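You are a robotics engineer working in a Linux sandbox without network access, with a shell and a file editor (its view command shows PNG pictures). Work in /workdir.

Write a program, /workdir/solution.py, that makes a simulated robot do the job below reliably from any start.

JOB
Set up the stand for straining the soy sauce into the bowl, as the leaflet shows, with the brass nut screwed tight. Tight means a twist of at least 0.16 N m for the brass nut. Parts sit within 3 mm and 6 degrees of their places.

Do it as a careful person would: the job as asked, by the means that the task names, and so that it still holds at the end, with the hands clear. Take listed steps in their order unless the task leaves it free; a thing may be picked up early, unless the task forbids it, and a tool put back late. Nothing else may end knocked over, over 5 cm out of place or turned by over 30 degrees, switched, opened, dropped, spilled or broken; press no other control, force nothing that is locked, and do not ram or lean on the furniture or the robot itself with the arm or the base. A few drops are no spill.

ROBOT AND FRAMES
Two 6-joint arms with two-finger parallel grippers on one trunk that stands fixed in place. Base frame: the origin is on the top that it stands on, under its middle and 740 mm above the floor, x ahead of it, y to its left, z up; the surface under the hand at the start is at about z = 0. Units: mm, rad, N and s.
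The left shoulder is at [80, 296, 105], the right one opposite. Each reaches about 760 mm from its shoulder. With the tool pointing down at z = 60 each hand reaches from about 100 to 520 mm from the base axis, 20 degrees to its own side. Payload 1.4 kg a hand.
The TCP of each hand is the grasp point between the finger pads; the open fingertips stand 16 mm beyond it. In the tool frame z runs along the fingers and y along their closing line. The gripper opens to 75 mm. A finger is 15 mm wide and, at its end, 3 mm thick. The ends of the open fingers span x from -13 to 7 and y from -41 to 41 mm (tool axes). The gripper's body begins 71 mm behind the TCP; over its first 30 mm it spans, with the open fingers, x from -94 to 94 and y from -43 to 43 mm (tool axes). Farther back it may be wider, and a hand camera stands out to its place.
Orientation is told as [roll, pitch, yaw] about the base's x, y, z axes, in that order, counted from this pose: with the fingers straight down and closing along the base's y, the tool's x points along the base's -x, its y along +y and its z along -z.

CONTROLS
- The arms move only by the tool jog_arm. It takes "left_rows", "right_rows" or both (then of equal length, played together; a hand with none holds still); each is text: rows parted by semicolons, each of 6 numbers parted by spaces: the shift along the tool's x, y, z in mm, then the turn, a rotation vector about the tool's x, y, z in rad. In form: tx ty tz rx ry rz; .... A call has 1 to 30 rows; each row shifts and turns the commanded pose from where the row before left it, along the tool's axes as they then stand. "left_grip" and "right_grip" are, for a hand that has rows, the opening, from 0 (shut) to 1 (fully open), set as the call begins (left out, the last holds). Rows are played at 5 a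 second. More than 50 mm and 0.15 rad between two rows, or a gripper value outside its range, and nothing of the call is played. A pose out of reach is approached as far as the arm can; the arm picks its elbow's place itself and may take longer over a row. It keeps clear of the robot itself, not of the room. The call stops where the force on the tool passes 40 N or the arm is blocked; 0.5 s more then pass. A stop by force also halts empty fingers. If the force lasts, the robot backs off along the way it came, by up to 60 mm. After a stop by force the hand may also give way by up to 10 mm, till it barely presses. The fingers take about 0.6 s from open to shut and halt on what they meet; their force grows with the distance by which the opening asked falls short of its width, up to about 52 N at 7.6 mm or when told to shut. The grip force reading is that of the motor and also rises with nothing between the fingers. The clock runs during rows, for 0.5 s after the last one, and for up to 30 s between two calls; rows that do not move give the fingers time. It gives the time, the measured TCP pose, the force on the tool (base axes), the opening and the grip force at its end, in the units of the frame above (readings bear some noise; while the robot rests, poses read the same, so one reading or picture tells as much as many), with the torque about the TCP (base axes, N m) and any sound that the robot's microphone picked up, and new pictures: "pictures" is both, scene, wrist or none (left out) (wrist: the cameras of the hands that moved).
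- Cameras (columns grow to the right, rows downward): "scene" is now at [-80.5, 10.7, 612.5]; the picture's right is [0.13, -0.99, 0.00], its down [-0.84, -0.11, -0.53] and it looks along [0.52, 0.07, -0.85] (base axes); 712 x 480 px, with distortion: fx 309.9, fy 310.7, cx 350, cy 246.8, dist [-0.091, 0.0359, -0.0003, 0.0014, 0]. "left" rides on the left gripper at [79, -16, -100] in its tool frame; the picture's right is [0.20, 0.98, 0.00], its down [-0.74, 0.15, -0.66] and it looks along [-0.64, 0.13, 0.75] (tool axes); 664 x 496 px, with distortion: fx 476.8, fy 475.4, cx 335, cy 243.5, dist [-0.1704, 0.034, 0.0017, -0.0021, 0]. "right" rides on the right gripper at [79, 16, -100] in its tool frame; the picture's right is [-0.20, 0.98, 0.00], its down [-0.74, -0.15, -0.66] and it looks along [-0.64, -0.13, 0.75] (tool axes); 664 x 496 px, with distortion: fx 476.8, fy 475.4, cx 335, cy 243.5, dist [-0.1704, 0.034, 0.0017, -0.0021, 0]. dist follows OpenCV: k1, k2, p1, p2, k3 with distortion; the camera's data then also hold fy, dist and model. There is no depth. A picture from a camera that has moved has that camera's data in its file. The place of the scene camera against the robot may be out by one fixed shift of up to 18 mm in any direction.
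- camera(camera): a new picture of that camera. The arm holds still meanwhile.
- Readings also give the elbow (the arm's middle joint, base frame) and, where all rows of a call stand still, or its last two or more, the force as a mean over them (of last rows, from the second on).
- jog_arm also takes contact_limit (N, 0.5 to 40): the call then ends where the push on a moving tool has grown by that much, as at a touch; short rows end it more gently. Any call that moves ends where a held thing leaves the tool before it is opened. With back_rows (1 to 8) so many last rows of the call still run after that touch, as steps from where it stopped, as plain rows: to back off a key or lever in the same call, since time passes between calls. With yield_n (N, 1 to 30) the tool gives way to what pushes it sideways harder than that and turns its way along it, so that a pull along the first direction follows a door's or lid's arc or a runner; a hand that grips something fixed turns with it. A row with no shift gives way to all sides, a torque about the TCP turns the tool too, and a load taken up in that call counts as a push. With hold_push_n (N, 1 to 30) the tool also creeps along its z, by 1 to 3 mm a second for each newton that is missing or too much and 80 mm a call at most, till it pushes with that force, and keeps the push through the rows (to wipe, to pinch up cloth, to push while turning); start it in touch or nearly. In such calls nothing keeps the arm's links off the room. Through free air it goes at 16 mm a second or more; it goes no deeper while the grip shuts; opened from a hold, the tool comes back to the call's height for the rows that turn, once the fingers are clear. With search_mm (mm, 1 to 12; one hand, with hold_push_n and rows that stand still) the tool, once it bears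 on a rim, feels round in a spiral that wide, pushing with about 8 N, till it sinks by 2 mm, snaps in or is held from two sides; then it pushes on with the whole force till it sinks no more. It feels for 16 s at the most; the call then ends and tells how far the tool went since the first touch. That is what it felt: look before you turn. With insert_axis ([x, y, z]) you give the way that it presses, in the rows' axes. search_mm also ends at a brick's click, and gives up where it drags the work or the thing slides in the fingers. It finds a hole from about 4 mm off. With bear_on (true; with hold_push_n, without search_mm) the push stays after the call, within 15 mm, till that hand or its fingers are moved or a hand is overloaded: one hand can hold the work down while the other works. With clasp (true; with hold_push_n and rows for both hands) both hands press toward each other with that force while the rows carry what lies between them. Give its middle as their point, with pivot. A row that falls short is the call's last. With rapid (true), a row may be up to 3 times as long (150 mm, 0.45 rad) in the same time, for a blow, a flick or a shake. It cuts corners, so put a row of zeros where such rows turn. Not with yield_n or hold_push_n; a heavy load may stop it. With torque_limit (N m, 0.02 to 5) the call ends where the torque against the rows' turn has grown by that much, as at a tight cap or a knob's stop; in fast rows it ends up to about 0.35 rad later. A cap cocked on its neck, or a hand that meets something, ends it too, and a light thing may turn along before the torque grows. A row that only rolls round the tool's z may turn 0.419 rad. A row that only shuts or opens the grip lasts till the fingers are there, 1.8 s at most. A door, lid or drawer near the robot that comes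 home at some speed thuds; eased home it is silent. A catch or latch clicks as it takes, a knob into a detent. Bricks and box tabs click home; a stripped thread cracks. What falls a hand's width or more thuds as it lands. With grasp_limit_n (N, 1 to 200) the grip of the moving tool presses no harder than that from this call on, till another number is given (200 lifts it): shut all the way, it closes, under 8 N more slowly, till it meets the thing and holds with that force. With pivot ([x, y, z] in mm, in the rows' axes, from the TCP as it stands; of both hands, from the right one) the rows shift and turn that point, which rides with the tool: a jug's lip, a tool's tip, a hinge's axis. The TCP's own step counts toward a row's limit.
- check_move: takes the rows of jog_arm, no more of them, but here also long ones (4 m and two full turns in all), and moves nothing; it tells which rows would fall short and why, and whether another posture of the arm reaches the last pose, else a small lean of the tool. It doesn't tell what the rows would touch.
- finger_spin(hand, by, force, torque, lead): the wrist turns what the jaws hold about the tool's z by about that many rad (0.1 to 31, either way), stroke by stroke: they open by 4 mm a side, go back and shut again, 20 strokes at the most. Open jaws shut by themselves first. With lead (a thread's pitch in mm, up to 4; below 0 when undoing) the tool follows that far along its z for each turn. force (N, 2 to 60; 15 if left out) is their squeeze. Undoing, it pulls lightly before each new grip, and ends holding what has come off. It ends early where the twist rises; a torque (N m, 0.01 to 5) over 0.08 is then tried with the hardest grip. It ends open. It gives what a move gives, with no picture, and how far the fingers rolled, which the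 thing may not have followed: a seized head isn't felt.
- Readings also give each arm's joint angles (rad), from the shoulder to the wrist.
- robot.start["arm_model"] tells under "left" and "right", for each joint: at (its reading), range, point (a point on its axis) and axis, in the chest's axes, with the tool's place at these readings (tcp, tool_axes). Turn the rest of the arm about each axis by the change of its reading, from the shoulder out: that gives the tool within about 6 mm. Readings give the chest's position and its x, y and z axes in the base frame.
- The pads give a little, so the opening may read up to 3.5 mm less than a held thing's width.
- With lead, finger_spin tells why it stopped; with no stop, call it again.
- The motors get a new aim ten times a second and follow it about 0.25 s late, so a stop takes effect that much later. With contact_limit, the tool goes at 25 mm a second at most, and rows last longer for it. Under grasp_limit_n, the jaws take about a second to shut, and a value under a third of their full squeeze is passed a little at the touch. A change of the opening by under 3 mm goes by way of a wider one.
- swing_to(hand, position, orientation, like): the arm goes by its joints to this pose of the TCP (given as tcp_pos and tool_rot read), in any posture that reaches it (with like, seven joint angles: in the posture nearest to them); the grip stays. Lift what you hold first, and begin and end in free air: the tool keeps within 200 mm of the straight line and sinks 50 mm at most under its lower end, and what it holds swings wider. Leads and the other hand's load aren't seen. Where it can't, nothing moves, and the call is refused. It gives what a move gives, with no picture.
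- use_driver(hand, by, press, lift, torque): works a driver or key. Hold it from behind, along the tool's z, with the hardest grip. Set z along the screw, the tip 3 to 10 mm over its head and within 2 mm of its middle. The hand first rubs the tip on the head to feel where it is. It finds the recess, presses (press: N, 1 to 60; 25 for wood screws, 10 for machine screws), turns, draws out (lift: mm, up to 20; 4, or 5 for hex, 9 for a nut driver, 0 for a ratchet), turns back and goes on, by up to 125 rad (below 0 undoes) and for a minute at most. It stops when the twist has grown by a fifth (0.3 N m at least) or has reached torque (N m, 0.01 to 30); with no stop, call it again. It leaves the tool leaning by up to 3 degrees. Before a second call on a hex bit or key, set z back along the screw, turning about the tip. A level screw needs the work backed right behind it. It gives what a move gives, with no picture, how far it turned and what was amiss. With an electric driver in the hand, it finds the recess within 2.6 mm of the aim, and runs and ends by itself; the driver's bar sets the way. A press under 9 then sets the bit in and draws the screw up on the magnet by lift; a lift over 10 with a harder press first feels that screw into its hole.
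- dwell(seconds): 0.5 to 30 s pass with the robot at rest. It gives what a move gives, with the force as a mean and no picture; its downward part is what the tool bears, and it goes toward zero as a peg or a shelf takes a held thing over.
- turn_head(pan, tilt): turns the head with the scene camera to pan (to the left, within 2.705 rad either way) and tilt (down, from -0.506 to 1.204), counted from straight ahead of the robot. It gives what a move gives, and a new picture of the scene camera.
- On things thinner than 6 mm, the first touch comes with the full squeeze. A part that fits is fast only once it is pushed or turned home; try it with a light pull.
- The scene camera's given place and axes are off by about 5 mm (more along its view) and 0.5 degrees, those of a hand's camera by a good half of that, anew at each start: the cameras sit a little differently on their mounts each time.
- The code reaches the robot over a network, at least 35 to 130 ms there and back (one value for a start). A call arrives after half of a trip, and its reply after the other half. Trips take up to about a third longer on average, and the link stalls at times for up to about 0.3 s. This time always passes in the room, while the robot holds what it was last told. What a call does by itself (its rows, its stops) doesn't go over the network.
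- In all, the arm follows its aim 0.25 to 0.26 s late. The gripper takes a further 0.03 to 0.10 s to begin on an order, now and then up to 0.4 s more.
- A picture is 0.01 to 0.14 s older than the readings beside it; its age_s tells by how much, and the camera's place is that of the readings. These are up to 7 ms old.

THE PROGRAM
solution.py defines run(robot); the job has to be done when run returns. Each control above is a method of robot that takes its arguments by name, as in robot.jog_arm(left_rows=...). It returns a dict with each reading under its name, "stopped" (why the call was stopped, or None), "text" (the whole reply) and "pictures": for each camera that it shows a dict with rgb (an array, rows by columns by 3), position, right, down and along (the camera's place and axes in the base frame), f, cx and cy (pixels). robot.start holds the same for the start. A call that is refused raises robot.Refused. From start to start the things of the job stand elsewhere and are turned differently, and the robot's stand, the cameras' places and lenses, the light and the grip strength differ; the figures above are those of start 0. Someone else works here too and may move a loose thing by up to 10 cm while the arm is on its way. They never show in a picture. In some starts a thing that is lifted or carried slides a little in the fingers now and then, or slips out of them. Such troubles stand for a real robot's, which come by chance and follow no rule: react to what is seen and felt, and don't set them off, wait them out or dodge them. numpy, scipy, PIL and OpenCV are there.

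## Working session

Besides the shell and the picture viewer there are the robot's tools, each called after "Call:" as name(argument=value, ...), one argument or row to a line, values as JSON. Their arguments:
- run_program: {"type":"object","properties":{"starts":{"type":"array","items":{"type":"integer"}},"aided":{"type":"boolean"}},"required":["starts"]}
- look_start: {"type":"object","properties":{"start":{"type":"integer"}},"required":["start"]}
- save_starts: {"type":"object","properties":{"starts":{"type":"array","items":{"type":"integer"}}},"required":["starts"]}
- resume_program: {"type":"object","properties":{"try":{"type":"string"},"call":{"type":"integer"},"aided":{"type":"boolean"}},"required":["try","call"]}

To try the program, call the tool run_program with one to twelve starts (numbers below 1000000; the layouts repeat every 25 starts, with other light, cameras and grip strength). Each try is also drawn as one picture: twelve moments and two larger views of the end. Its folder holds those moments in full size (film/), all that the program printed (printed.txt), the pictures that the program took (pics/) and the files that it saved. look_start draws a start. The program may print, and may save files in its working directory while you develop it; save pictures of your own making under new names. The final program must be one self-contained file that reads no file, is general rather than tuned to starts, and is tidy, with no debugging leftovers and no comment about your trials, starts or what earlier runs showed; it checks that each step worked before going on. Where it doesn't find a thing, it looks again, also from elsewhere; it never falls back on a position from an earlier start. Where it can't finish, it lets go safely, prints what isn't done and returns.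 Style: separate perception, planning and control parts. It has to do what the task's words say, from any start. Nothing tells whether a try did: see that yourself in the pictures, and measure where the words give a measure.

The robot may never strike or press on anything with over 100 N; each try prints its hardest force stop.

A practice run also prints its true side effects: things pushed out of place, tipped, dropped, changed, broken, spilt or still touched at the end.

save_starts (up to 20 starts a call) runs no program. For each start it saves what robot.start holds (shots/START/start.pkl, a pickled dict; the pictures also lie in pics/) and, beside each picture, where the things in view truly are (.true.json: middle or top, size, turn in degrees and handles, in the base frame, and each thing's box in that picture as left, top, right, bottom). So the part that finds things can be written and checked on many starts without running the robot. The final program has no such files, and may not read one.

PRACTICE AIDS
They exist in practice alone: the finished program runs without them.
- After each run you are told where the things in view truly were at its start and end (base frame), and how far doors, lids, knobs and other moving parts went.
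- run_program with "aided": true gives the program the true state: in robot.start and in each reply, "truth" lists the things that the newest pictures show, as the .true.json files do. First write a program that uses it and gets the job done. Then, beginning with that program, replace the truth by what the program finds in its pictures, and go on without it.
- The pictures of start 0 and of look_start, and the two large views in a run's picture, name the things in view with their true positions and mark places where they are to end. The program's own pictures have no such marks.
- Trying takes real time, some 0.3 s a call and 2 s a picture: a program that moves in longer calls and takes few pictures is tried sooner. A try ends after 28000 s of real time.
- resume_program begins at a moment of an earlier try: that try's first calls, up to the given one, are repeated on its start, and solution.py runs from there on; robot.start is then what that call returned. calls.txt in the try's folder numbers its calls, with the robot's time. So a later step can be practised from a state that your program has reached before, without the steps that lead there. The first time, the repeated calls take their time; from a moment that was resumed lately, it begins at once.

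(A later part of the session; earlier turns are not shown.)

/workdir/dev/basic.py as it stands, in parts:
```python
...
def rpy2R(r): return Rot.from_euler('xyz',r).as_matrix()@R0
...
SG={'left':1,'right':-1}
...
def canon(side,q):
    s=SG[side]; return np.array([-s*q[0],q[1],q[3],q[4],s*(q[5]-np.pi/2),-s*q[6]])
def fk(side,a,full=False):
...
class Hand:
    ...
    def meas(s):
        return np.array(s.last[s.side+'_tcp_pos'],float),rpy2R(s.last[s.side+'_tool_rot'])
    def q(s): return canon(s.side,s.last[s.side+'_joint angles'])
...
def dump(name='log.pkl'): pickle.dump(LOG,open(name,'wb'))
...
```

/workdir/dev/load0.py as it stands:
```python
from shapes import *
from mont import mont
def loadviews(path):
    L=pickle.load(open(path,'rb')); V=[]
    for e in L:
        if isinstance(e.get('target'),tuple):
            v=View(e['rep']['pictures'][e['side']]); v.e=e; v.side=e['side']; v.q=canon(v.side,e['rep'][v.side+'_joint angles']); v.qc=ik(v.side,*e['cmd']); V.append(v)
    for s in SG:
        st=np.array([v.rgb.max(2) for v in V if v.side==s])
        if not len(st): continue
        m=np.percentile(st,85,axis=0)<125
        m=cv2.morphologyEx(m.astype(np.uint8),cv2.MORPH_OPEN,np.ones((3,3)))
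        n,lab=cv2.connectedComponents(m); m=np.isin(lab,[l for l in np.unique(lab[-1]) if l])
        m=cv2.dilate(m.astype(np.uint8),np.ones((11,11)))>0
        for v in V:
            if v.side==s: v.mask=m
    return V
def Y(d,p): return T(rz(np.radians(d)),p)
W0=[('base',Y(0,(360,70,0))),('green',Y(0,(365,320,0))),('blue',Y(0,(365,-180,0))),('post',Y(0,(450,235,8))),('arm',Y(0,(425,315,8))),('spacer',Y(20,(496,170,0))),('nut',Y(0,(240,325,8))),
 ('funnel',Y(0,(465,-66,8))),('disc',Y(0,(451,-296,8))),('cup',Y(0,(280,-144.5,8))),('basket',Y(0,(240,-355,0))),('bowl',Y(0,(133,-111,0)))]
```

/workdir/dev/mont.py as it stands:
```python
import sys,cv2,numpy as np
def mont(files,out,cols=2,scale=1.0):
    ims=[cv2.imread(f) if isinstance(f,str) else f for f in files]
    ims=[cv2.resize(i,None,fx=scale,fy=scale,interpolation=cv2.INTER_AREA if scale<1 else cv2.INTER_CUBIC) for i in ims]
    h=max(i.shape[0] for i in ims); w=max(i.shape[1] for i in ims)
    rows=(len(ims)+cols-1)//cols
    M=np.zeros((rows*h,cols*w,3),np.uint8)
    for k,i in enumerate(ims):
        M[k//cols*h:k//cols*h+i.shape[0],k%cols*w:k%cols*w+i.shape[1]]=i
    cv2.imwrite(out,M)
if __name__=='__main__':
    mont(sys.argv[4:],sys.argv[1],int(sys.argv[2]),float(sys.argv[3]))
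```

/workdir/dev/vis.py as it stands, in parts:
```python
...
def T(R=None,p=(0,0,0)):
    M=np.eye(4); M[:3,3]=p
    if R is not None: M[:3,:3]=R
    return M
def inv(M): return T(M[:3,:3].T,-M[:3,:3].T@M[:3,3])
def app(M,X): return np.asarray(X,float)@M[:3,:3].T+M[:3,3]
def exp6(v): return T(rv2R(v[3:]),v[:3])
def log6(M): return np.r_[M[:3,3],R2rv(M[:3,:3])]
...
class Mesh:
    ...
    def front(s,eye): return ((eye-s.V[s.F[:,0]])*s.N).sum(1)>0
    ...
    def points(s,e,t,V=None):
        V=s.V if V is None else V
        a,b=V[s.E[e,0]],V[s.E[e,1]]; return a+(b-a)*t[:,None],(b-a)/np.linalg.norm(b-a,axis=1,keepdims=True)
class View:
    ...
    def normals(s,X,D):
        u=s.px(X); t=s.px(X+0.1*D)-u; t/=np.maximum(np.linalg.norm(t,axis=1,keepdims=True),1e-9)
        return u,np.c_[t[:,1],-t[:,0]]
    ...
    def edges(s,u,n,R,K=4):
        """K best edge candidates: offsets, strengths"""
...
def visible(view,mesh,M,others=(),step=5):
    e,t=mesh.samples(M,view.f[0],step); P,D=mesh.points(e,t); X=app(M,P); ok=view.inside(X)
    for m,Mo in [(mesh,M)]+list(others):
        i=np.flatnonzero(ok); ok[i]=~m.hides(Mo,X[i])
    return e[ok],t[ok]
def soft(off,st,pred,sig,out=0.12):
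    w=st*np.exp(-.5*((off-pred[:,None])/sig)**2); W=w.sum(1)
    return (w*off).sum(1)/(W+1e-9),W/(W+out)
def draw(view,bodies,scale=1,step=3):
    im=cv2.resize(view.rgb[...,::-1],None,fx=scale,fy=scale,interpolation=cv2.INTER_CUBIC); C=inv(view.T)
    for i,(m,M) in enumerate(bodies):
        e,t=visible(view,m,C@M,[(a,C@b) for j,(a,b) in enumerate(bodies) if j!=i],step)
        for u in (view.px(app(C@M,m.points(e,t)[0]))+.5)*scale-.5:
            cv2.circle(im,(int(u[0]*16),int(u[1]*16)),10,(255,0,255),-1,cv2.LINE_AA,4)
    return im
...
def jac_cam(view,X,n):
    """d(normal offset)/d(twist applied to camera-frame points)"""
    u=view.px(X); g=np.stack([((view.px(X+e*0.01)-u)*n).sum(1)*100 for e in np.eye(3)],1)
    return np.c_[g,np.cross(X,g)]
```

View /workdir/view/m1.png

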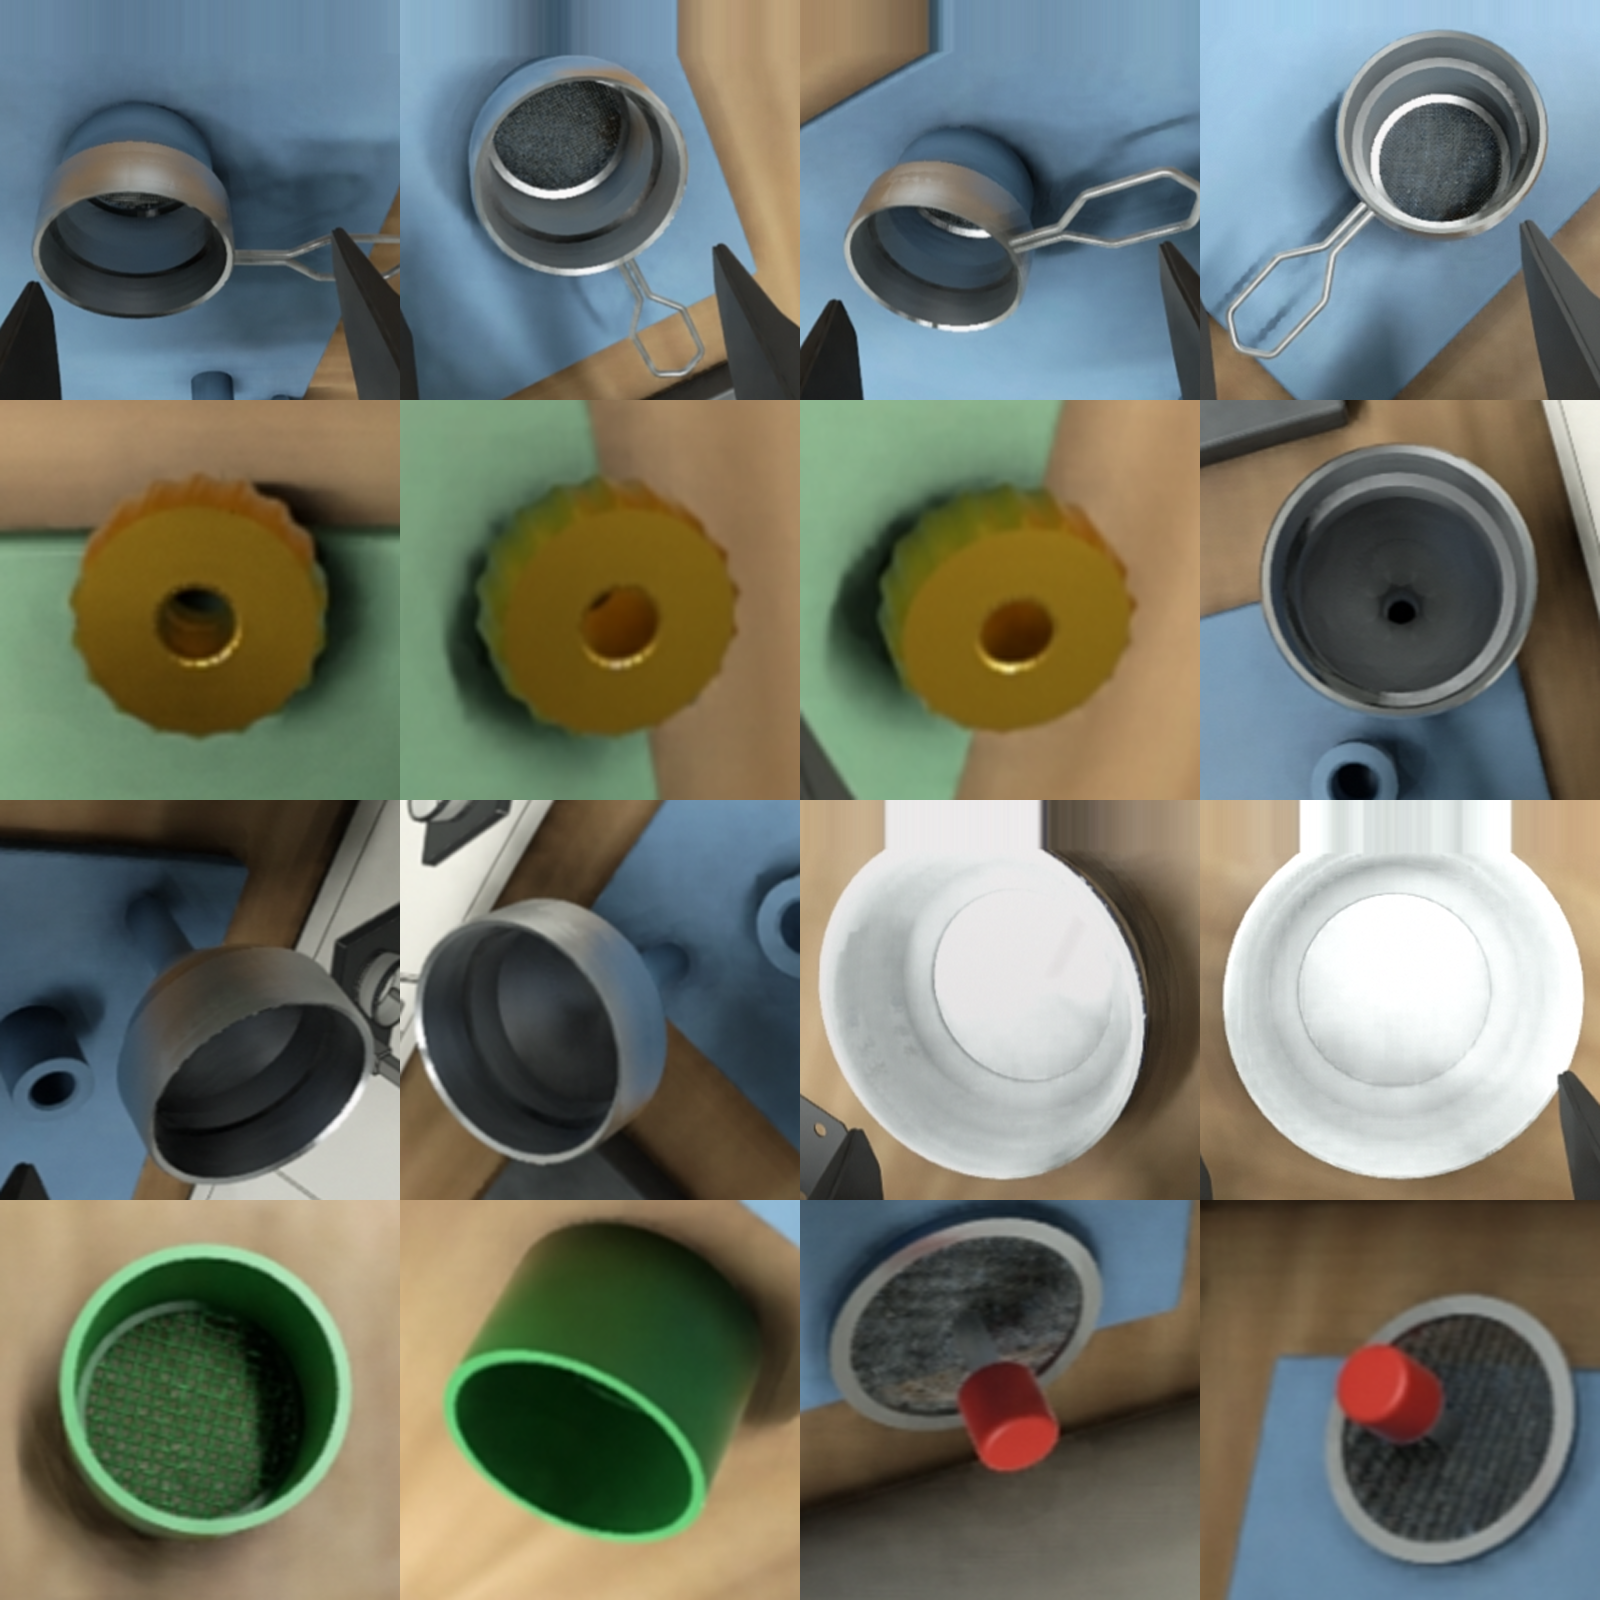

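```bash
cd /workdir/dev && cat > fing.py <<'E'
from vis import *
from mont import mont
import glob
# sections: z, xf, xb, yi_front, yi_back, yo
S0=np.array([[16,5.5,-5,0,0,2.2],[13,7,-8.5,0,0,3],[0,7,-19,0,0,5],[-12,7.3,-31,0.3,0,6.8],[-25,7.5,-46,1,0.5,12],[-38,7.6,-65,1.6,1,17.5],[-50,7.8,-92,2.3,2,22.5],[-62,8,-94,2.5,2,23.5]],float)
def loft(S,sg,w):
    V=np.array([[(xf,yf,z),(xf,yo,z),(xb,yo,z),(xb,yb,z)] for z,xf,xb,yf,yb,yo in S]).reshape(-1,3)
    F=[(0,1,2),(0,2,3)]; n=len(S)
    for i in range(n-1):
        for k in range(4):
            a,b=4*i+k,4*i+(k+1)%4; F+=[(a,a+4,b+4),(a,b+4,b)]
    e=4*n-4; F+=[(e,e+2,e+1),(e,e+3,e+2)]; F=np.array(F)
    V[:,1]=sg*(V[:,1]+w/2)
    return V,F if sg>0 else F[:,::-1]
def hand(S,w): return Mesh([loft(S,1,w),loft(S,-1,w)])
def mount(side):
    s=SG[side]; R=np.array([[.202*s,.979,0],[-.74,.151*s,-.655],[-.641,.133*s,.756]]).T; U,_,Vt=np.linalg.svd(R); return T(U@Vt,(79,-16*s,-100))
if __name__=='__main__':
    G=[]; nom={s:[] for s in SG}
    for f in sorted(glob.glob('../runs/01[12]_start*/log.pkl')):
        L=pickle.load(open(f,'rb'))
        for s in SG:
            g=[]
            for e in L[2:4]:
                r=e['rep']; v=View(r['pictures'][s]); v.w=r[s+'_gripper_width']; del v.img
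                v.img=np.sqrt(cv2.GaussianBlur(v.rgb.astype(np.float32),(0,0),0.7)+8)*16 ; v.img=v.img.astype(np.float16); g.append(v)
                nom[s].append(log6(inv(mount(s))@inv(T(rpy2R(r[s+'_tool_rot']),r[s+'_tcp_pos']))@v.nom))
            G.append([s,g,np.zeros(6)])
    for s in SG: print(s,np.mean(nom[s],0),np.std(nom[s],0))
    NM={s:mount(s)@exp6(np.mean(nom[s],0)) for s in SG}
    for s in SG: print(repr(np.round(NM[s],4)),Rot.from_matrix(NM[s][:3,:3]).as_rotvec().round(4).tolist())
    print([round(g[1][0].w,1) for g in G[:8]],[round(g[1][1].w,1) for g in G[:8]])
    S=S0.copy(); free=[(i,j) for i in range(len(S)) for j in range(6) if not(j==0 and i not in(0,1,3,6))]
    sd=np.array([.2 if (i,j)==(0,0) else [2,1.5,6,1,1,2][j] for i,j in free]); nd=len(free)
    for sg in (8,6,4,3,2,2,1.5,1,1):
        H=np.diag(1/sd**2); b=-np.array([S[k]-S0[k] for k in free])/sd**2; loc=[]; tot=cnt=0
        base=hand(S,0); dV=[]
        for k in free:
            S2=S.copy(); S2[k]+=1; dV.append(np.vstack([loft(S2,1,0)[0],loft(S2,-1,0)[0]])-base.V)
        dV=np.array(dV); P6=np.diag(1/np.array([2,2,2,.005,.005,.005])**2)
        for g in G:
            s,vs,x=g; C=inv(NM[s]@exp6(x)); Js=[];rs=[];ws=[]
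            for v in vs:
                keep=v.img; v.img=keep.astype(np.float32)
                m=hand(S,v.w); e,t=visible(v,m,C,(),4); fr=m.front(inv(C)[:3,3])[m.adj[e]]; k=fr[:,0]!=fr[:,1]; e,t=e[k],t[k]
                P,D=m.points(e,t); X=app(C,P); u,n=v.normals(X,D@C[:3,:3].T); k=u[:,1]<405; e,t,X,u,n=e[k],t[k],X[k],u[k],n[k]
                off,st=v.edges(u,n,int(2.5*sg+2)); st=st*(st>.7); r,w=soft(off,st,np.zeros(len(u)),sg); Jc=jac_cam(v,X,n); gr=Jc[:,:3]@C[:3,:3]
                a,c=m.E[e].T; Jd=((dV[:,a]*(1-t[:,None])+dV[:,c]*t[:,None])*gr).sum(2).T
                Js.append(np.c_[Jd,-Jc]); rs.append(r); ws.append(w); v.img=keep
            J,r,w=np.vstack(Js),np.concatenate(rs),np.concatenate(ws); tot+=(w*r*r).sum(); cnt+=w.sum(); w=w/(2*sg)**2
            A=J.T@(J*w[:,None]); c=J.T@(w*r); A[nd:,nd:]+=P6; c[nd:]-=P6@x; Ai=np.linalg.inv(A[nd:,nd:])
            H+=A[:nd,:nd]-A[:nd,nd:]@Ai@A[nd:,:nd]; b+=c[:nd]-A[:nd,nd:]@Ai@c[nd:]; loc.append((Ai,A[nd:,:nd],c[nd:]))
        d=np.linalg.solve(H,b)
        for k,x in zip(free,d): S[k]+=x
        for g,(Ai,B,c) in zip(G,loc): g[2]=g[2]+Ai@(c-B@d)
        print(sg,np.sqrt(tot/cnt),cnt/96,flush=True)
    print(np.round(S,1).tolist())
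    for s in SG: X=np.array([g[2] for g in G if g[0]==s])*[1,1,1,1e3,1e3,1e3]; print(s,X.mean(0),X.std(0))
    pickle.dump((S,NM),open('fing.pkl','wb'))
    ims=[]
    for s,vs,x in G[:2]:
        for v in vs: v.T=NM[s]@exp6(x); v.rgb=(255*(v.rgb/255)**.6).astype(np.uint8); ims.append(draw(v,[(hand(S,v.w),np.eye(4))],1.3))
    mont(ims,'../view/m1.png',2)
E
time python3 fing.py
```

```text
left [-0.389  0.163  0.016 -0.002  0.    -0.002] [0.351 0.329 0.3   0.001 0.001 0.001]
right [ 0.505  0.088  0.012 -0.002 -0.     0.001] [0.776 0.497 0.564 0.001 0.001 0.001]
array([[   0.203,   -0.739,   -0.643,   78.79 ],
       [   0.979,    0.153,    0.133,  -16.354],
       [   0.   ,   -0.657,    0.754, -100.094],
       [   0.   ,    0.   ,    0.   ,    1.   ]]) [-0.5995, -0.488, 1.3035]
array([[  -0.203,   -0.739,   -0.643,   78.826],
       [   0.979,   -0.153,   -0.133,   16.479],
       [  -0.   ,   -0.657,    0.754, -100.048],
       [   0.   ,    0.   ,    0.   ,    1.   ]]) [-0.515, -0.6324, 1.6897]
[75.1, 75.0, 75.0, 74.9, 75.0, 75.2, 75.0, 75.0] [22.1, 22.3, 21.9, 22.6, 22.0, 23.2, 22.5, 22.3]
8 7.028696197397821 201.8819771766475
6 1.882383855774329 227.9679848370836
4 0.9167668756725376 227.7527462463211
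3 0.6105686224625781 229.07063049565838
2 0.5007901115354528 227.31796153774863
2 0.44395833557586173 227.6776236755835
1.5 0.3860519944680654 225.7893720850503
1 0.3226031149333257 225.45591676731624
1 0.29921205861684214 224.64142641798028
[[15.8, 6.4, -2.8, 0.3, 0.2, 2.4], [14.8, 6.8, -4.9, 0.1, 0.1, 2.9], [0.0, 6.7, -18.5, 0.3, 0.3, 5.5], [-11.9, 6.9, -29.2, 1.0, 1.0, 7.6], [-25.0, 7.0, -41.0, 1.7, 1.8, 12.9], [-38.0, 7.2, -53.2, 2.5, 2.7, 18.3], [-53.8, 6.4, -92.2, 3.4, 2.9, 25.3], [-62.0, 7.7, -94.0, 4.4, 2.0, 25.0]]
left [ 0.224 -0.032  0.376  0.511 -0.     1.103] [1.377 1.377 3.175 2.645 3.334 2.568]
right [ 0.132 -0.185 -0.218 -0.144  2.731  0.15 ] [2.234 1.574 2.833 2.466 3.416 2.96 ]
real	0m21.247s
user	0m33.222s
sys	0m1.162s
```

View /workdir/view/m1.png

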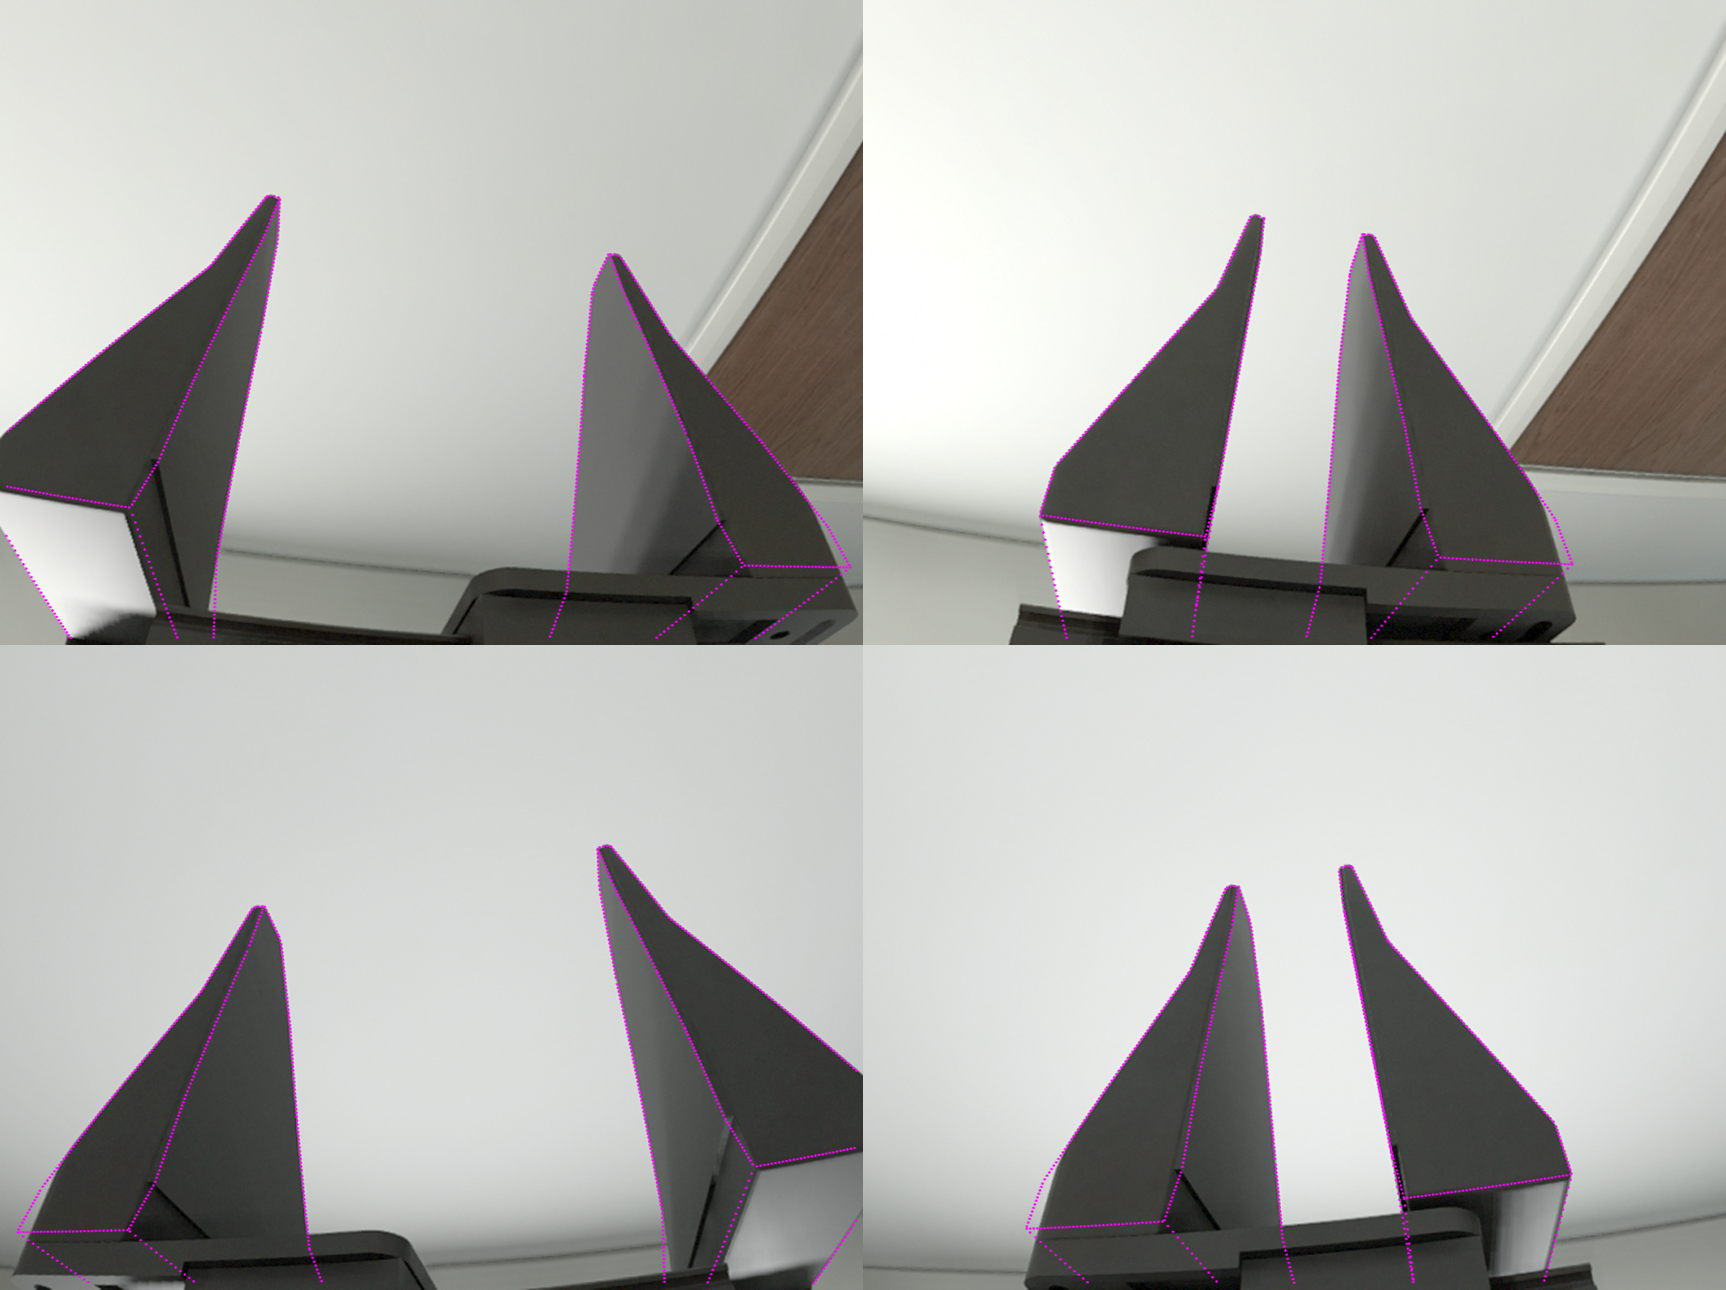

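```bash
mkdir -p /workdir/src && cd /workdir/src && cat > 00_head.py <<'E'
"""Set up the straining stand as its leaflet shows.

Units are mm, rad, N and s; poses are 4 x 4 matrices.  The file has these parts:

  models      geometry, the shapes of the kit and the robot's own build
  perception  finds things by fitting their outlines to pictures, and learns
              from the same fits where the arms and cameras truly are
  planning    grips, regrasps, viewpoints and collision-free paths
  control     moves the soft, rubbing joints to where a plan wants them
  the job     the leaflet's steps, each checked before the next begins
"""
import heapq
import itertools
from dataclasses import dataclass, field
from functools import cached_property, lru_cache

import cv2
import numpy as np
from scipy.spatial import ConvexHull
from scipy.spatial.transform import Rotation
E
cat > 10_geometry.py <<'E'
# =============================================================================
# Models: geometry
# =============================================================================

X, Y, Z = 0, 1, 2
UP = np.array([0.0, 0.0, 1.0])


class Setback(Exception):
    """Something did not go as planned; the caller may look again and retry."""


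def shift(x, y, z):
    """Poses that shift by the given amounts."""
    offset = np.stack(np.broadcast_arrays(x, y, z), -1)
    pose = np.tile(np.eye(4), offset.shape[:-1] + (1, 1))
    pose[..., :3, 3] = offset
    return pose


def turn(axis, angle):
    """Poses that turn about a coordinate axis."""
    i, j = (axis + 1) % 3, (axis + 2) % 3
    pose = np.tile(np.eye(4), np.shape(angle) + (1, 1))
    pose[..., i, i] = pose[..., j, j] = np.cos(angle)
    pose[..., j, i] = np.sin(angle)
    pose[..., i, j] = -np.sin(angle)
    return pose


def circle(count):
    """Evenly spaced turns about z."""
    return turn(Z, np.arange(count) * 2 * np.pi / count)


def products(*factors):
    """Every product of one pose from each factor, as a flat array."""
    result = np.eye(4)[None]
    for factor in factors:
        result = (result[:, None] @ np.reshape(factor, (1, -1, 4, 4))).reshape(-1, 4, 4)
    return result


def inverse(pose):
    result = pose.copy()
    result[..., :3, :3] = np.swapaxes(pose[..., :3, :3], -1, -2)
    result[..., :3, 3:] = -result[..., :3, :3] @ pose[..., :3, 3:]
    return result


def apply(pose, points):
    """Points (n x 3) as carried by one pose or by each of many."""
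    return points @ np.swapaxes(pose[..., :3, :3], -1, -2) + pose[..., None, :3, 3]


def from_step(step):
    """The pose for a step: a shift and a rotation vector."""
    step = np.asarray(step, float)
    pose = shift(step[..., 0], step[..., 1], step[..., 2])
    rotation = Rotation.from_rotvec(step[..., 3:].reshape(-1, 3))
    pose[..., :3, :3] = rotation.as_matrix().reshape(step.shape[:-1] + (3, 3))
    return pose


def to_step(pose):
    rotation = Rotation.from_matrix(pose[..., :3, :3].reshape(-1, 3, 3))
    return np.concatenate([pose[..., :3, 3], rotation.as_rotvec().reshape(pose.shape[:-2] + (3,))], -1)


def adjoint(pose):
    """Carries a small step from a pose's own axes to the axes it is given in."""
    result = np.zeros((6, 6))
    result[:3, :3] = result[3:, 3:] = pose[:3, :3]
    result[:3, 3:] = np.cross(pose[:3, 3], pose[:3, :3].T).T
    return result


def norm(vectors):
    return np.linalg.norm(vectors, axis=-1)


def unit(vectors):
    return vectors / np.maximum(norm(vectors), 1e-12)[..., None]


def tilt_of(pose):
    """The angle between a pose's z and the vertical."""
    return np.arccos(np.clip(pose[..., 2, 2], -1, 1))


def spread(shift_sd, turn_sd):
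    """The covariance of a step with these standard deviations."""
    return np.diag(np.r_[np.broadcast_to(shift_sd, 3), np.broadcast_to(turn_sd, 3)] ** 2.0)


def segment_distance(points, start, end):
    """Distance of points from line segments (broadcast against each other)."""
    along = end - start
    share = ((points - start) * along).sum(-1) / np.maximum((along * along).sum(-1), 1e-9)
    return norm(points - start - np.clip(share, 0, 1)[..., None] * along)


class Piece:
    """A closed triangle mesh with a colour and, if it is an obstacle, a distance function."""

    def __init__(self, vertices, faces, colour=None, distance=None):
        self.vertices, self.faces, self.colour, self.distance = vertices, faces, colour, distance

    def moved(self, pose):
        back = inverse(pose)
        return Piece(apply(pose, self.vertices), self.faces, self.colour,
                     lambda points: self.distance(apply(back, points)))


def skin(rings):
    """Vertices and faces that join a closed series of counter-clockwise rings."""
    vertices, index = np.unique(np.round(np.reshape(rings, (-1, 3)), 6) + 0.0, axis=0, return_inverse=True)
    a = index.reshape(np.shape(rings)[:2])
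    b, c, d = np.roll(a, -1, 1), np.roll(a, (-1, -1), (0, 1)), np.roll(a, -1, 0)
    faces = np.stack([a, b, c, a, c, d], -1).reshape(-1, 3)
    return vertices, faces[(faces != np.roll(faces, 1, 1)).all(1)]


def lathe(profile, colour=None, sides=40):
    """A solid of revolution from a counter-clockwise (radius, height) loop; square with 4 sides."""
    profile = np.array(profile, float)
    angles = (np.arange(sides) + 0.5) * 2 * np.pi / sides
    corner = np.sqrt(2) if sides == 4 else 1.0
    rings = [np.c_[r * corner * np.cos(angles), r * corner * np.sin(angles), np.full(sides, z)] for r, z in profile]

    low, high, cell = np.array([0, profile[:, 1].min() - 40]), profile.max(0) + 40, 0.5
    grid = np.stack(np.meshgrid(*[np.arange(a, b, cell) for a, b in zip(low, high)], indexing="ij"), -1)
    edges = [(a, b) for a, b in zip(profile, np.roll(profile, -1, 0)) if a[0] or b[0]]
    table = np.min([segment_distance(grid, a, b) for a, b in edges], 0)
    inside = np.zeros(table.shape, np.uint8)
    cv2.fillPoly(inside, [np.round((profile - low) / cell)[:, ::-1].astype(np.int32)], 1)
    table[inside > 0] *= -1

    def distance(points):
        radius = np.abs(points[:, :2]).max(1) if sides == 4 else np.hypot(points[:, 0], points[:, 1])
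        index = np.clip((np.c_[radius, points[:, 2]] - low) / cell + 0.5, 0, np.array(table.shape) - 1).astype(int)
        return table[index[:, 0], index[:, 1]]

    return Piece(*skin(rings), colour, distance)


def tube(outer, inner, bottom, top, colour=None, sides=40):
    return lathe([(inner, bottom), (outer, bottom), (outer, top), (inner, top)], colour, sides)


def box(low, high, colour=None):
    middle, half = np.add(low, high) / 2, np.subtract(high, low) / 2
    corners = np.array([(1, 1), (-1, 1), (-1, -1), (1, -1)])
    rings = [middle + half * np.c_[corners * size, np.full(4, z)] for size, z in [(0, -1), (1, -1), (1, 1), (0, 1)]]

    def distance(points):
        beyond = np.abs(points - middle) - half
        return norm(np.maximum(beyond, 0)) + np.minimum(beyond.max(1), 0)

    return Piece(*skin(rings), colour, distance)


def wire(start, end, height, radius):
    """A level piece of round wire between two points of the x-y plane."""
    a, b = np.r_[start, height], np.r_[end, height]
    side = unit(np.cross(UP, b - a))
    angles = np.arange(12)[:, None] * np.pi / 6
    ring = radius * (np.cos(angles) * side + np.sin(angles) * UP)
    return Piece(*skin([a + 0 * ring, a + ring, b + ring, b + 0 * ring]), None,
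                 lambda points: segment_distance(points, a, b) - radius)


class Solid:
    """A rigid shape made of pieces: its outline for the cameras, its bulk for the planner."""

    def __init__(self, *pieces):
        self.pieces = pieces
        starts = np.cumsum([0] + [len(piece.vertices) for piece in pieces])
        self.vertices = np.vstack([piece.vertices for piece in pieces])
        self.faces = np.vstack([piece.faces + start for piece, start in zip(pieces, starts)])
        self.colours = np.concatenate([[piece.colour or ""] * len(piece.faces) for piece in pieces])
        corners = self.vertices[self.faces]
        crossed = np.cross(corners[:, 1] - corners[:, 0], corners[:, 2] - corners[:, 0])
        self.normals, self.areas = unit(crossed), norm(crossed) / 2
        ends = np.sort(np.stack([self.faces, np.roll(self.faces, -1, 1)], -1).reshape(-1, 2), 1)
        order = np.lexsort(ends.T)
        neighbours = (order // 3).reshape(-1, 2)
        flatness = (self.normals[neighbours[:, 0]] * self.normals[neighbours[:, 1]]).sum(1)
        bent = flatness < 0.99999
        self.edges, self.neighbours, self.creased = ends[order[::2]][bent], neighbours[bent], flatness[bent] < 0.8
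        self.low, self.high = self.vertices.min(0), self.vertices.max(0)
        self.corners = np.array(list(itertools.product(*zip(self.low, self.high))))
        self.middle = (self.low + self.high) / 2
        self.radius = norm(self.vertices - self.middle).max()

    def distance(self, points):
        """Signed distance of points, in the solid's own axes, from its surface."""
        return np.min([piece.distance(points) for piece in self.pieces], 0)

    def scatter(self, count):
        """Points spread evenly over the surface, and the faces they lie on."""
        faces = np.searchsorted(np.cumsum(self.areas), (np.arange(count) + 0.5) * self.areas.sum() / count)
        weights = np.random.default_rng(0).dirichlet(np.ones(3), count)
        return (self.vertices[self.faces[faces]] * weights[..., None]).sum(1), faces

    @cached_property
    def patches(self):
        """Sample points of the coloured faces: places, normals, colours and the area each stands for."""
        points, faces = self.scatter(300)
        keep = self.colours[faces] != ""
        return points[keep], self.normals[faces[keep]], self.colours[faces[keep]], self.areas.sum() / 300

    @cached_property
    def cloud(self):
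        """Some hundred surface points that stand for the solid when it is carried."""
        points = np.vstack([self.vertices, self.scatter(2000)[0]])
        chosen, nearest = [0], norm(points - points[0])
        while len(chosen) < 140:
            chosen.append(nearest.argmax())
            nearest = np.minimum(nearest, norm(points - points[chosen[-1]]))
        return points[chosen]

    def facing(self, eye):
        """Which faces look toward a point given in the solid's axes."""
        return ((eye - self.vertices[self.faces[:, 0]]) * self.normals).sum(1) > 0

    def hides(self, pose, points):
        """Which points lie behind the solid; pose and points are in a camera's axes."""
        middle = apply(pose, self.middle[None])[0]
        hidden = segment_distance(middle, np.zeros(3), points) < self.radius
        if hidden.any():
            corners = apply(pose, self.vertices)[self.faces[self.facing(inverse(pose)[:3, 3])]]
            duals = np.cross(np.roll(corners, -1, 1), np.roll(corners, -2, 1))
            volumes = (duals[:, 0] * corners[:, 0]).sum(1)
            duals = (duals[abs(volumes) > 1e-3] / volumes[abs(volumes) > 1e-3, None, None]).astype(np.float32)
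            rays = points[hidden].astype(np.float32)
            a, b, c = (rays @ duals[:, i].T for i in range(3))
            behind = a + b + c > 1 + 0.4 / norm(rays)[:, None]
            hidden[hidden] = ((a >= 0) & (b >= 0) & (c >= 0) & behind).any(1)
        return hidden

    def outline(self, pose, angle_step, creases=True):
        """Points and directions, in the solid's axes, along the contours that a camera would see."""
        facing = self.facing(inverse(pose)[:3, 3])[self.neighbours]
        edges = self.edges[(facing[:, 0] != facing[:, 1]) | (self.creased & facing[:, 0] & creases)]
        ends = apply(pose, self.vertices)[edges]
        middles = ends.mean(1)
        lengths = norm(np.cross(ends[:, 1] - ends[:, 0], unit(middles))) / np.maximum(norm(middles), 60) / angle_step
        total = np.cumsum(lengths)
        marks = np.arange(0.5, lengths.sum())
        index = np.searchsorted(total, marks)
        start, end = self.vertices[edges[index, 0]], self.vertices[edges[index, 1]]
        return end - (end - start) * ((total[index] - marks) / lengths[index])[:, None], unit(end - start)
E
cd /workdir/dev && python3 - <<'E'
from ba import *
import glob,json
V=loadviews('../runs/008_start0/log.pkl')
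Ts,W,D,C=pickle.load(open('ba1.pkl','rb'))
M=dict(W)['cup']; ims=[]
# rectified views of the handle plane at several heights
sel=[]
for v,t in zip(V,Ts):
    X=app(inv(t)@M,[[0,60,39]])
    if v.inside(X,40)[0] and X[0,2]<330: sel.append((v,t))
print(len(sel))
for z in (37,39,41):
    g=np.stack(np.meshgrid(np.arange(20,95,.125),np.arange(-20,20,.125)),-1); P=np.dstack([g[...,1],g[...,0],np.full(g.shape[:2],z)]); acc=[]
    for v,t in sel[:7]:
        u=v.px(app(inv(t)@M,P)).astype(np.float32); acc.append(cv2.remap(v.rgb[...,::-1].copy(),u,None,cv2.INTER_CUBIC))
    im=np.median(acc,0).astype(np.uint8)
    for x in range(20,95,10): cv2.line(im,((x-20)*8,0),((x-20)*8,320),(0,0,255),1)
    for y in (-10,0,10): cv2.line(im,(0,(y+20)*8),(600,(y+20)*8),(0,0,255),1)
    ims.append(im)
# leaflet corners
L=pickle.load(open('../runs/011_start8/log.pkl','rb'))
v=View(L[5]['rep']['pictures']['scene']); ims.append(cv2.resize(v.rgb[:240,400:700,::-1],None,fx=2,fy=2))
ims.append(cv2.resize(L[4]['rep']['pictures']['scene']['rgb'][:240,150:450,::-1],None,fx=2,fy=2))
ims.append(cv2.resize(L[4]['rep']['pictures']['scene']['rgb'][:200,350:600,::-1],None,fx=2.4,fy=2.4))
mont(ims,'../view/m1.png',3)
for f in sorted(glob.glob('../runs/01[12]_start*/log.pkl'))[:24:4]:
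    r=pickle.load(open(f,'rb'))[2]['rep']
    for s in SG: p,R=fk(s,canon(s,r[s+'_joint angles'])); print(p-r[s+'_tcp_pos'],end=' ')
    print(r['chest position'])
print(L[5]['rep']['truth'][0])
E
```

```text
5
[-0.05   0.155 -0.004] [0.112 0.282 0.133] [0.1, 0.0, 104.9]
[ 0.374  0.082 -0.321] [ 0.21  -0.134  0.028] [0.0, -0.2, 105.0]
[-0.104  0.054 -0.335] [0.143 0.054 0.403] [0.0, -0.1, 105.0]
[-0.276 -0.53   0.386] [-0.188  0.189 -0.048] [-0.1, -0.1, 104.9]
[ 0.545 -0.127 -0.398] [-0.215 -0.271  0.138] [-0.1, 0.1, 104.9]
[-0.108  0.354  0.484] [-0.378  0.284  0.323] [-0.1, -0.1, 105.1]
{'name': 'catch bowl', 'centre': [420.0, -485.0, 29.0], 'size': [96.0, 95.0, 42.0], 'yaw': -90.0, 'tilt': 0, 'foot_top_z': [8.0, 50.0]}
```

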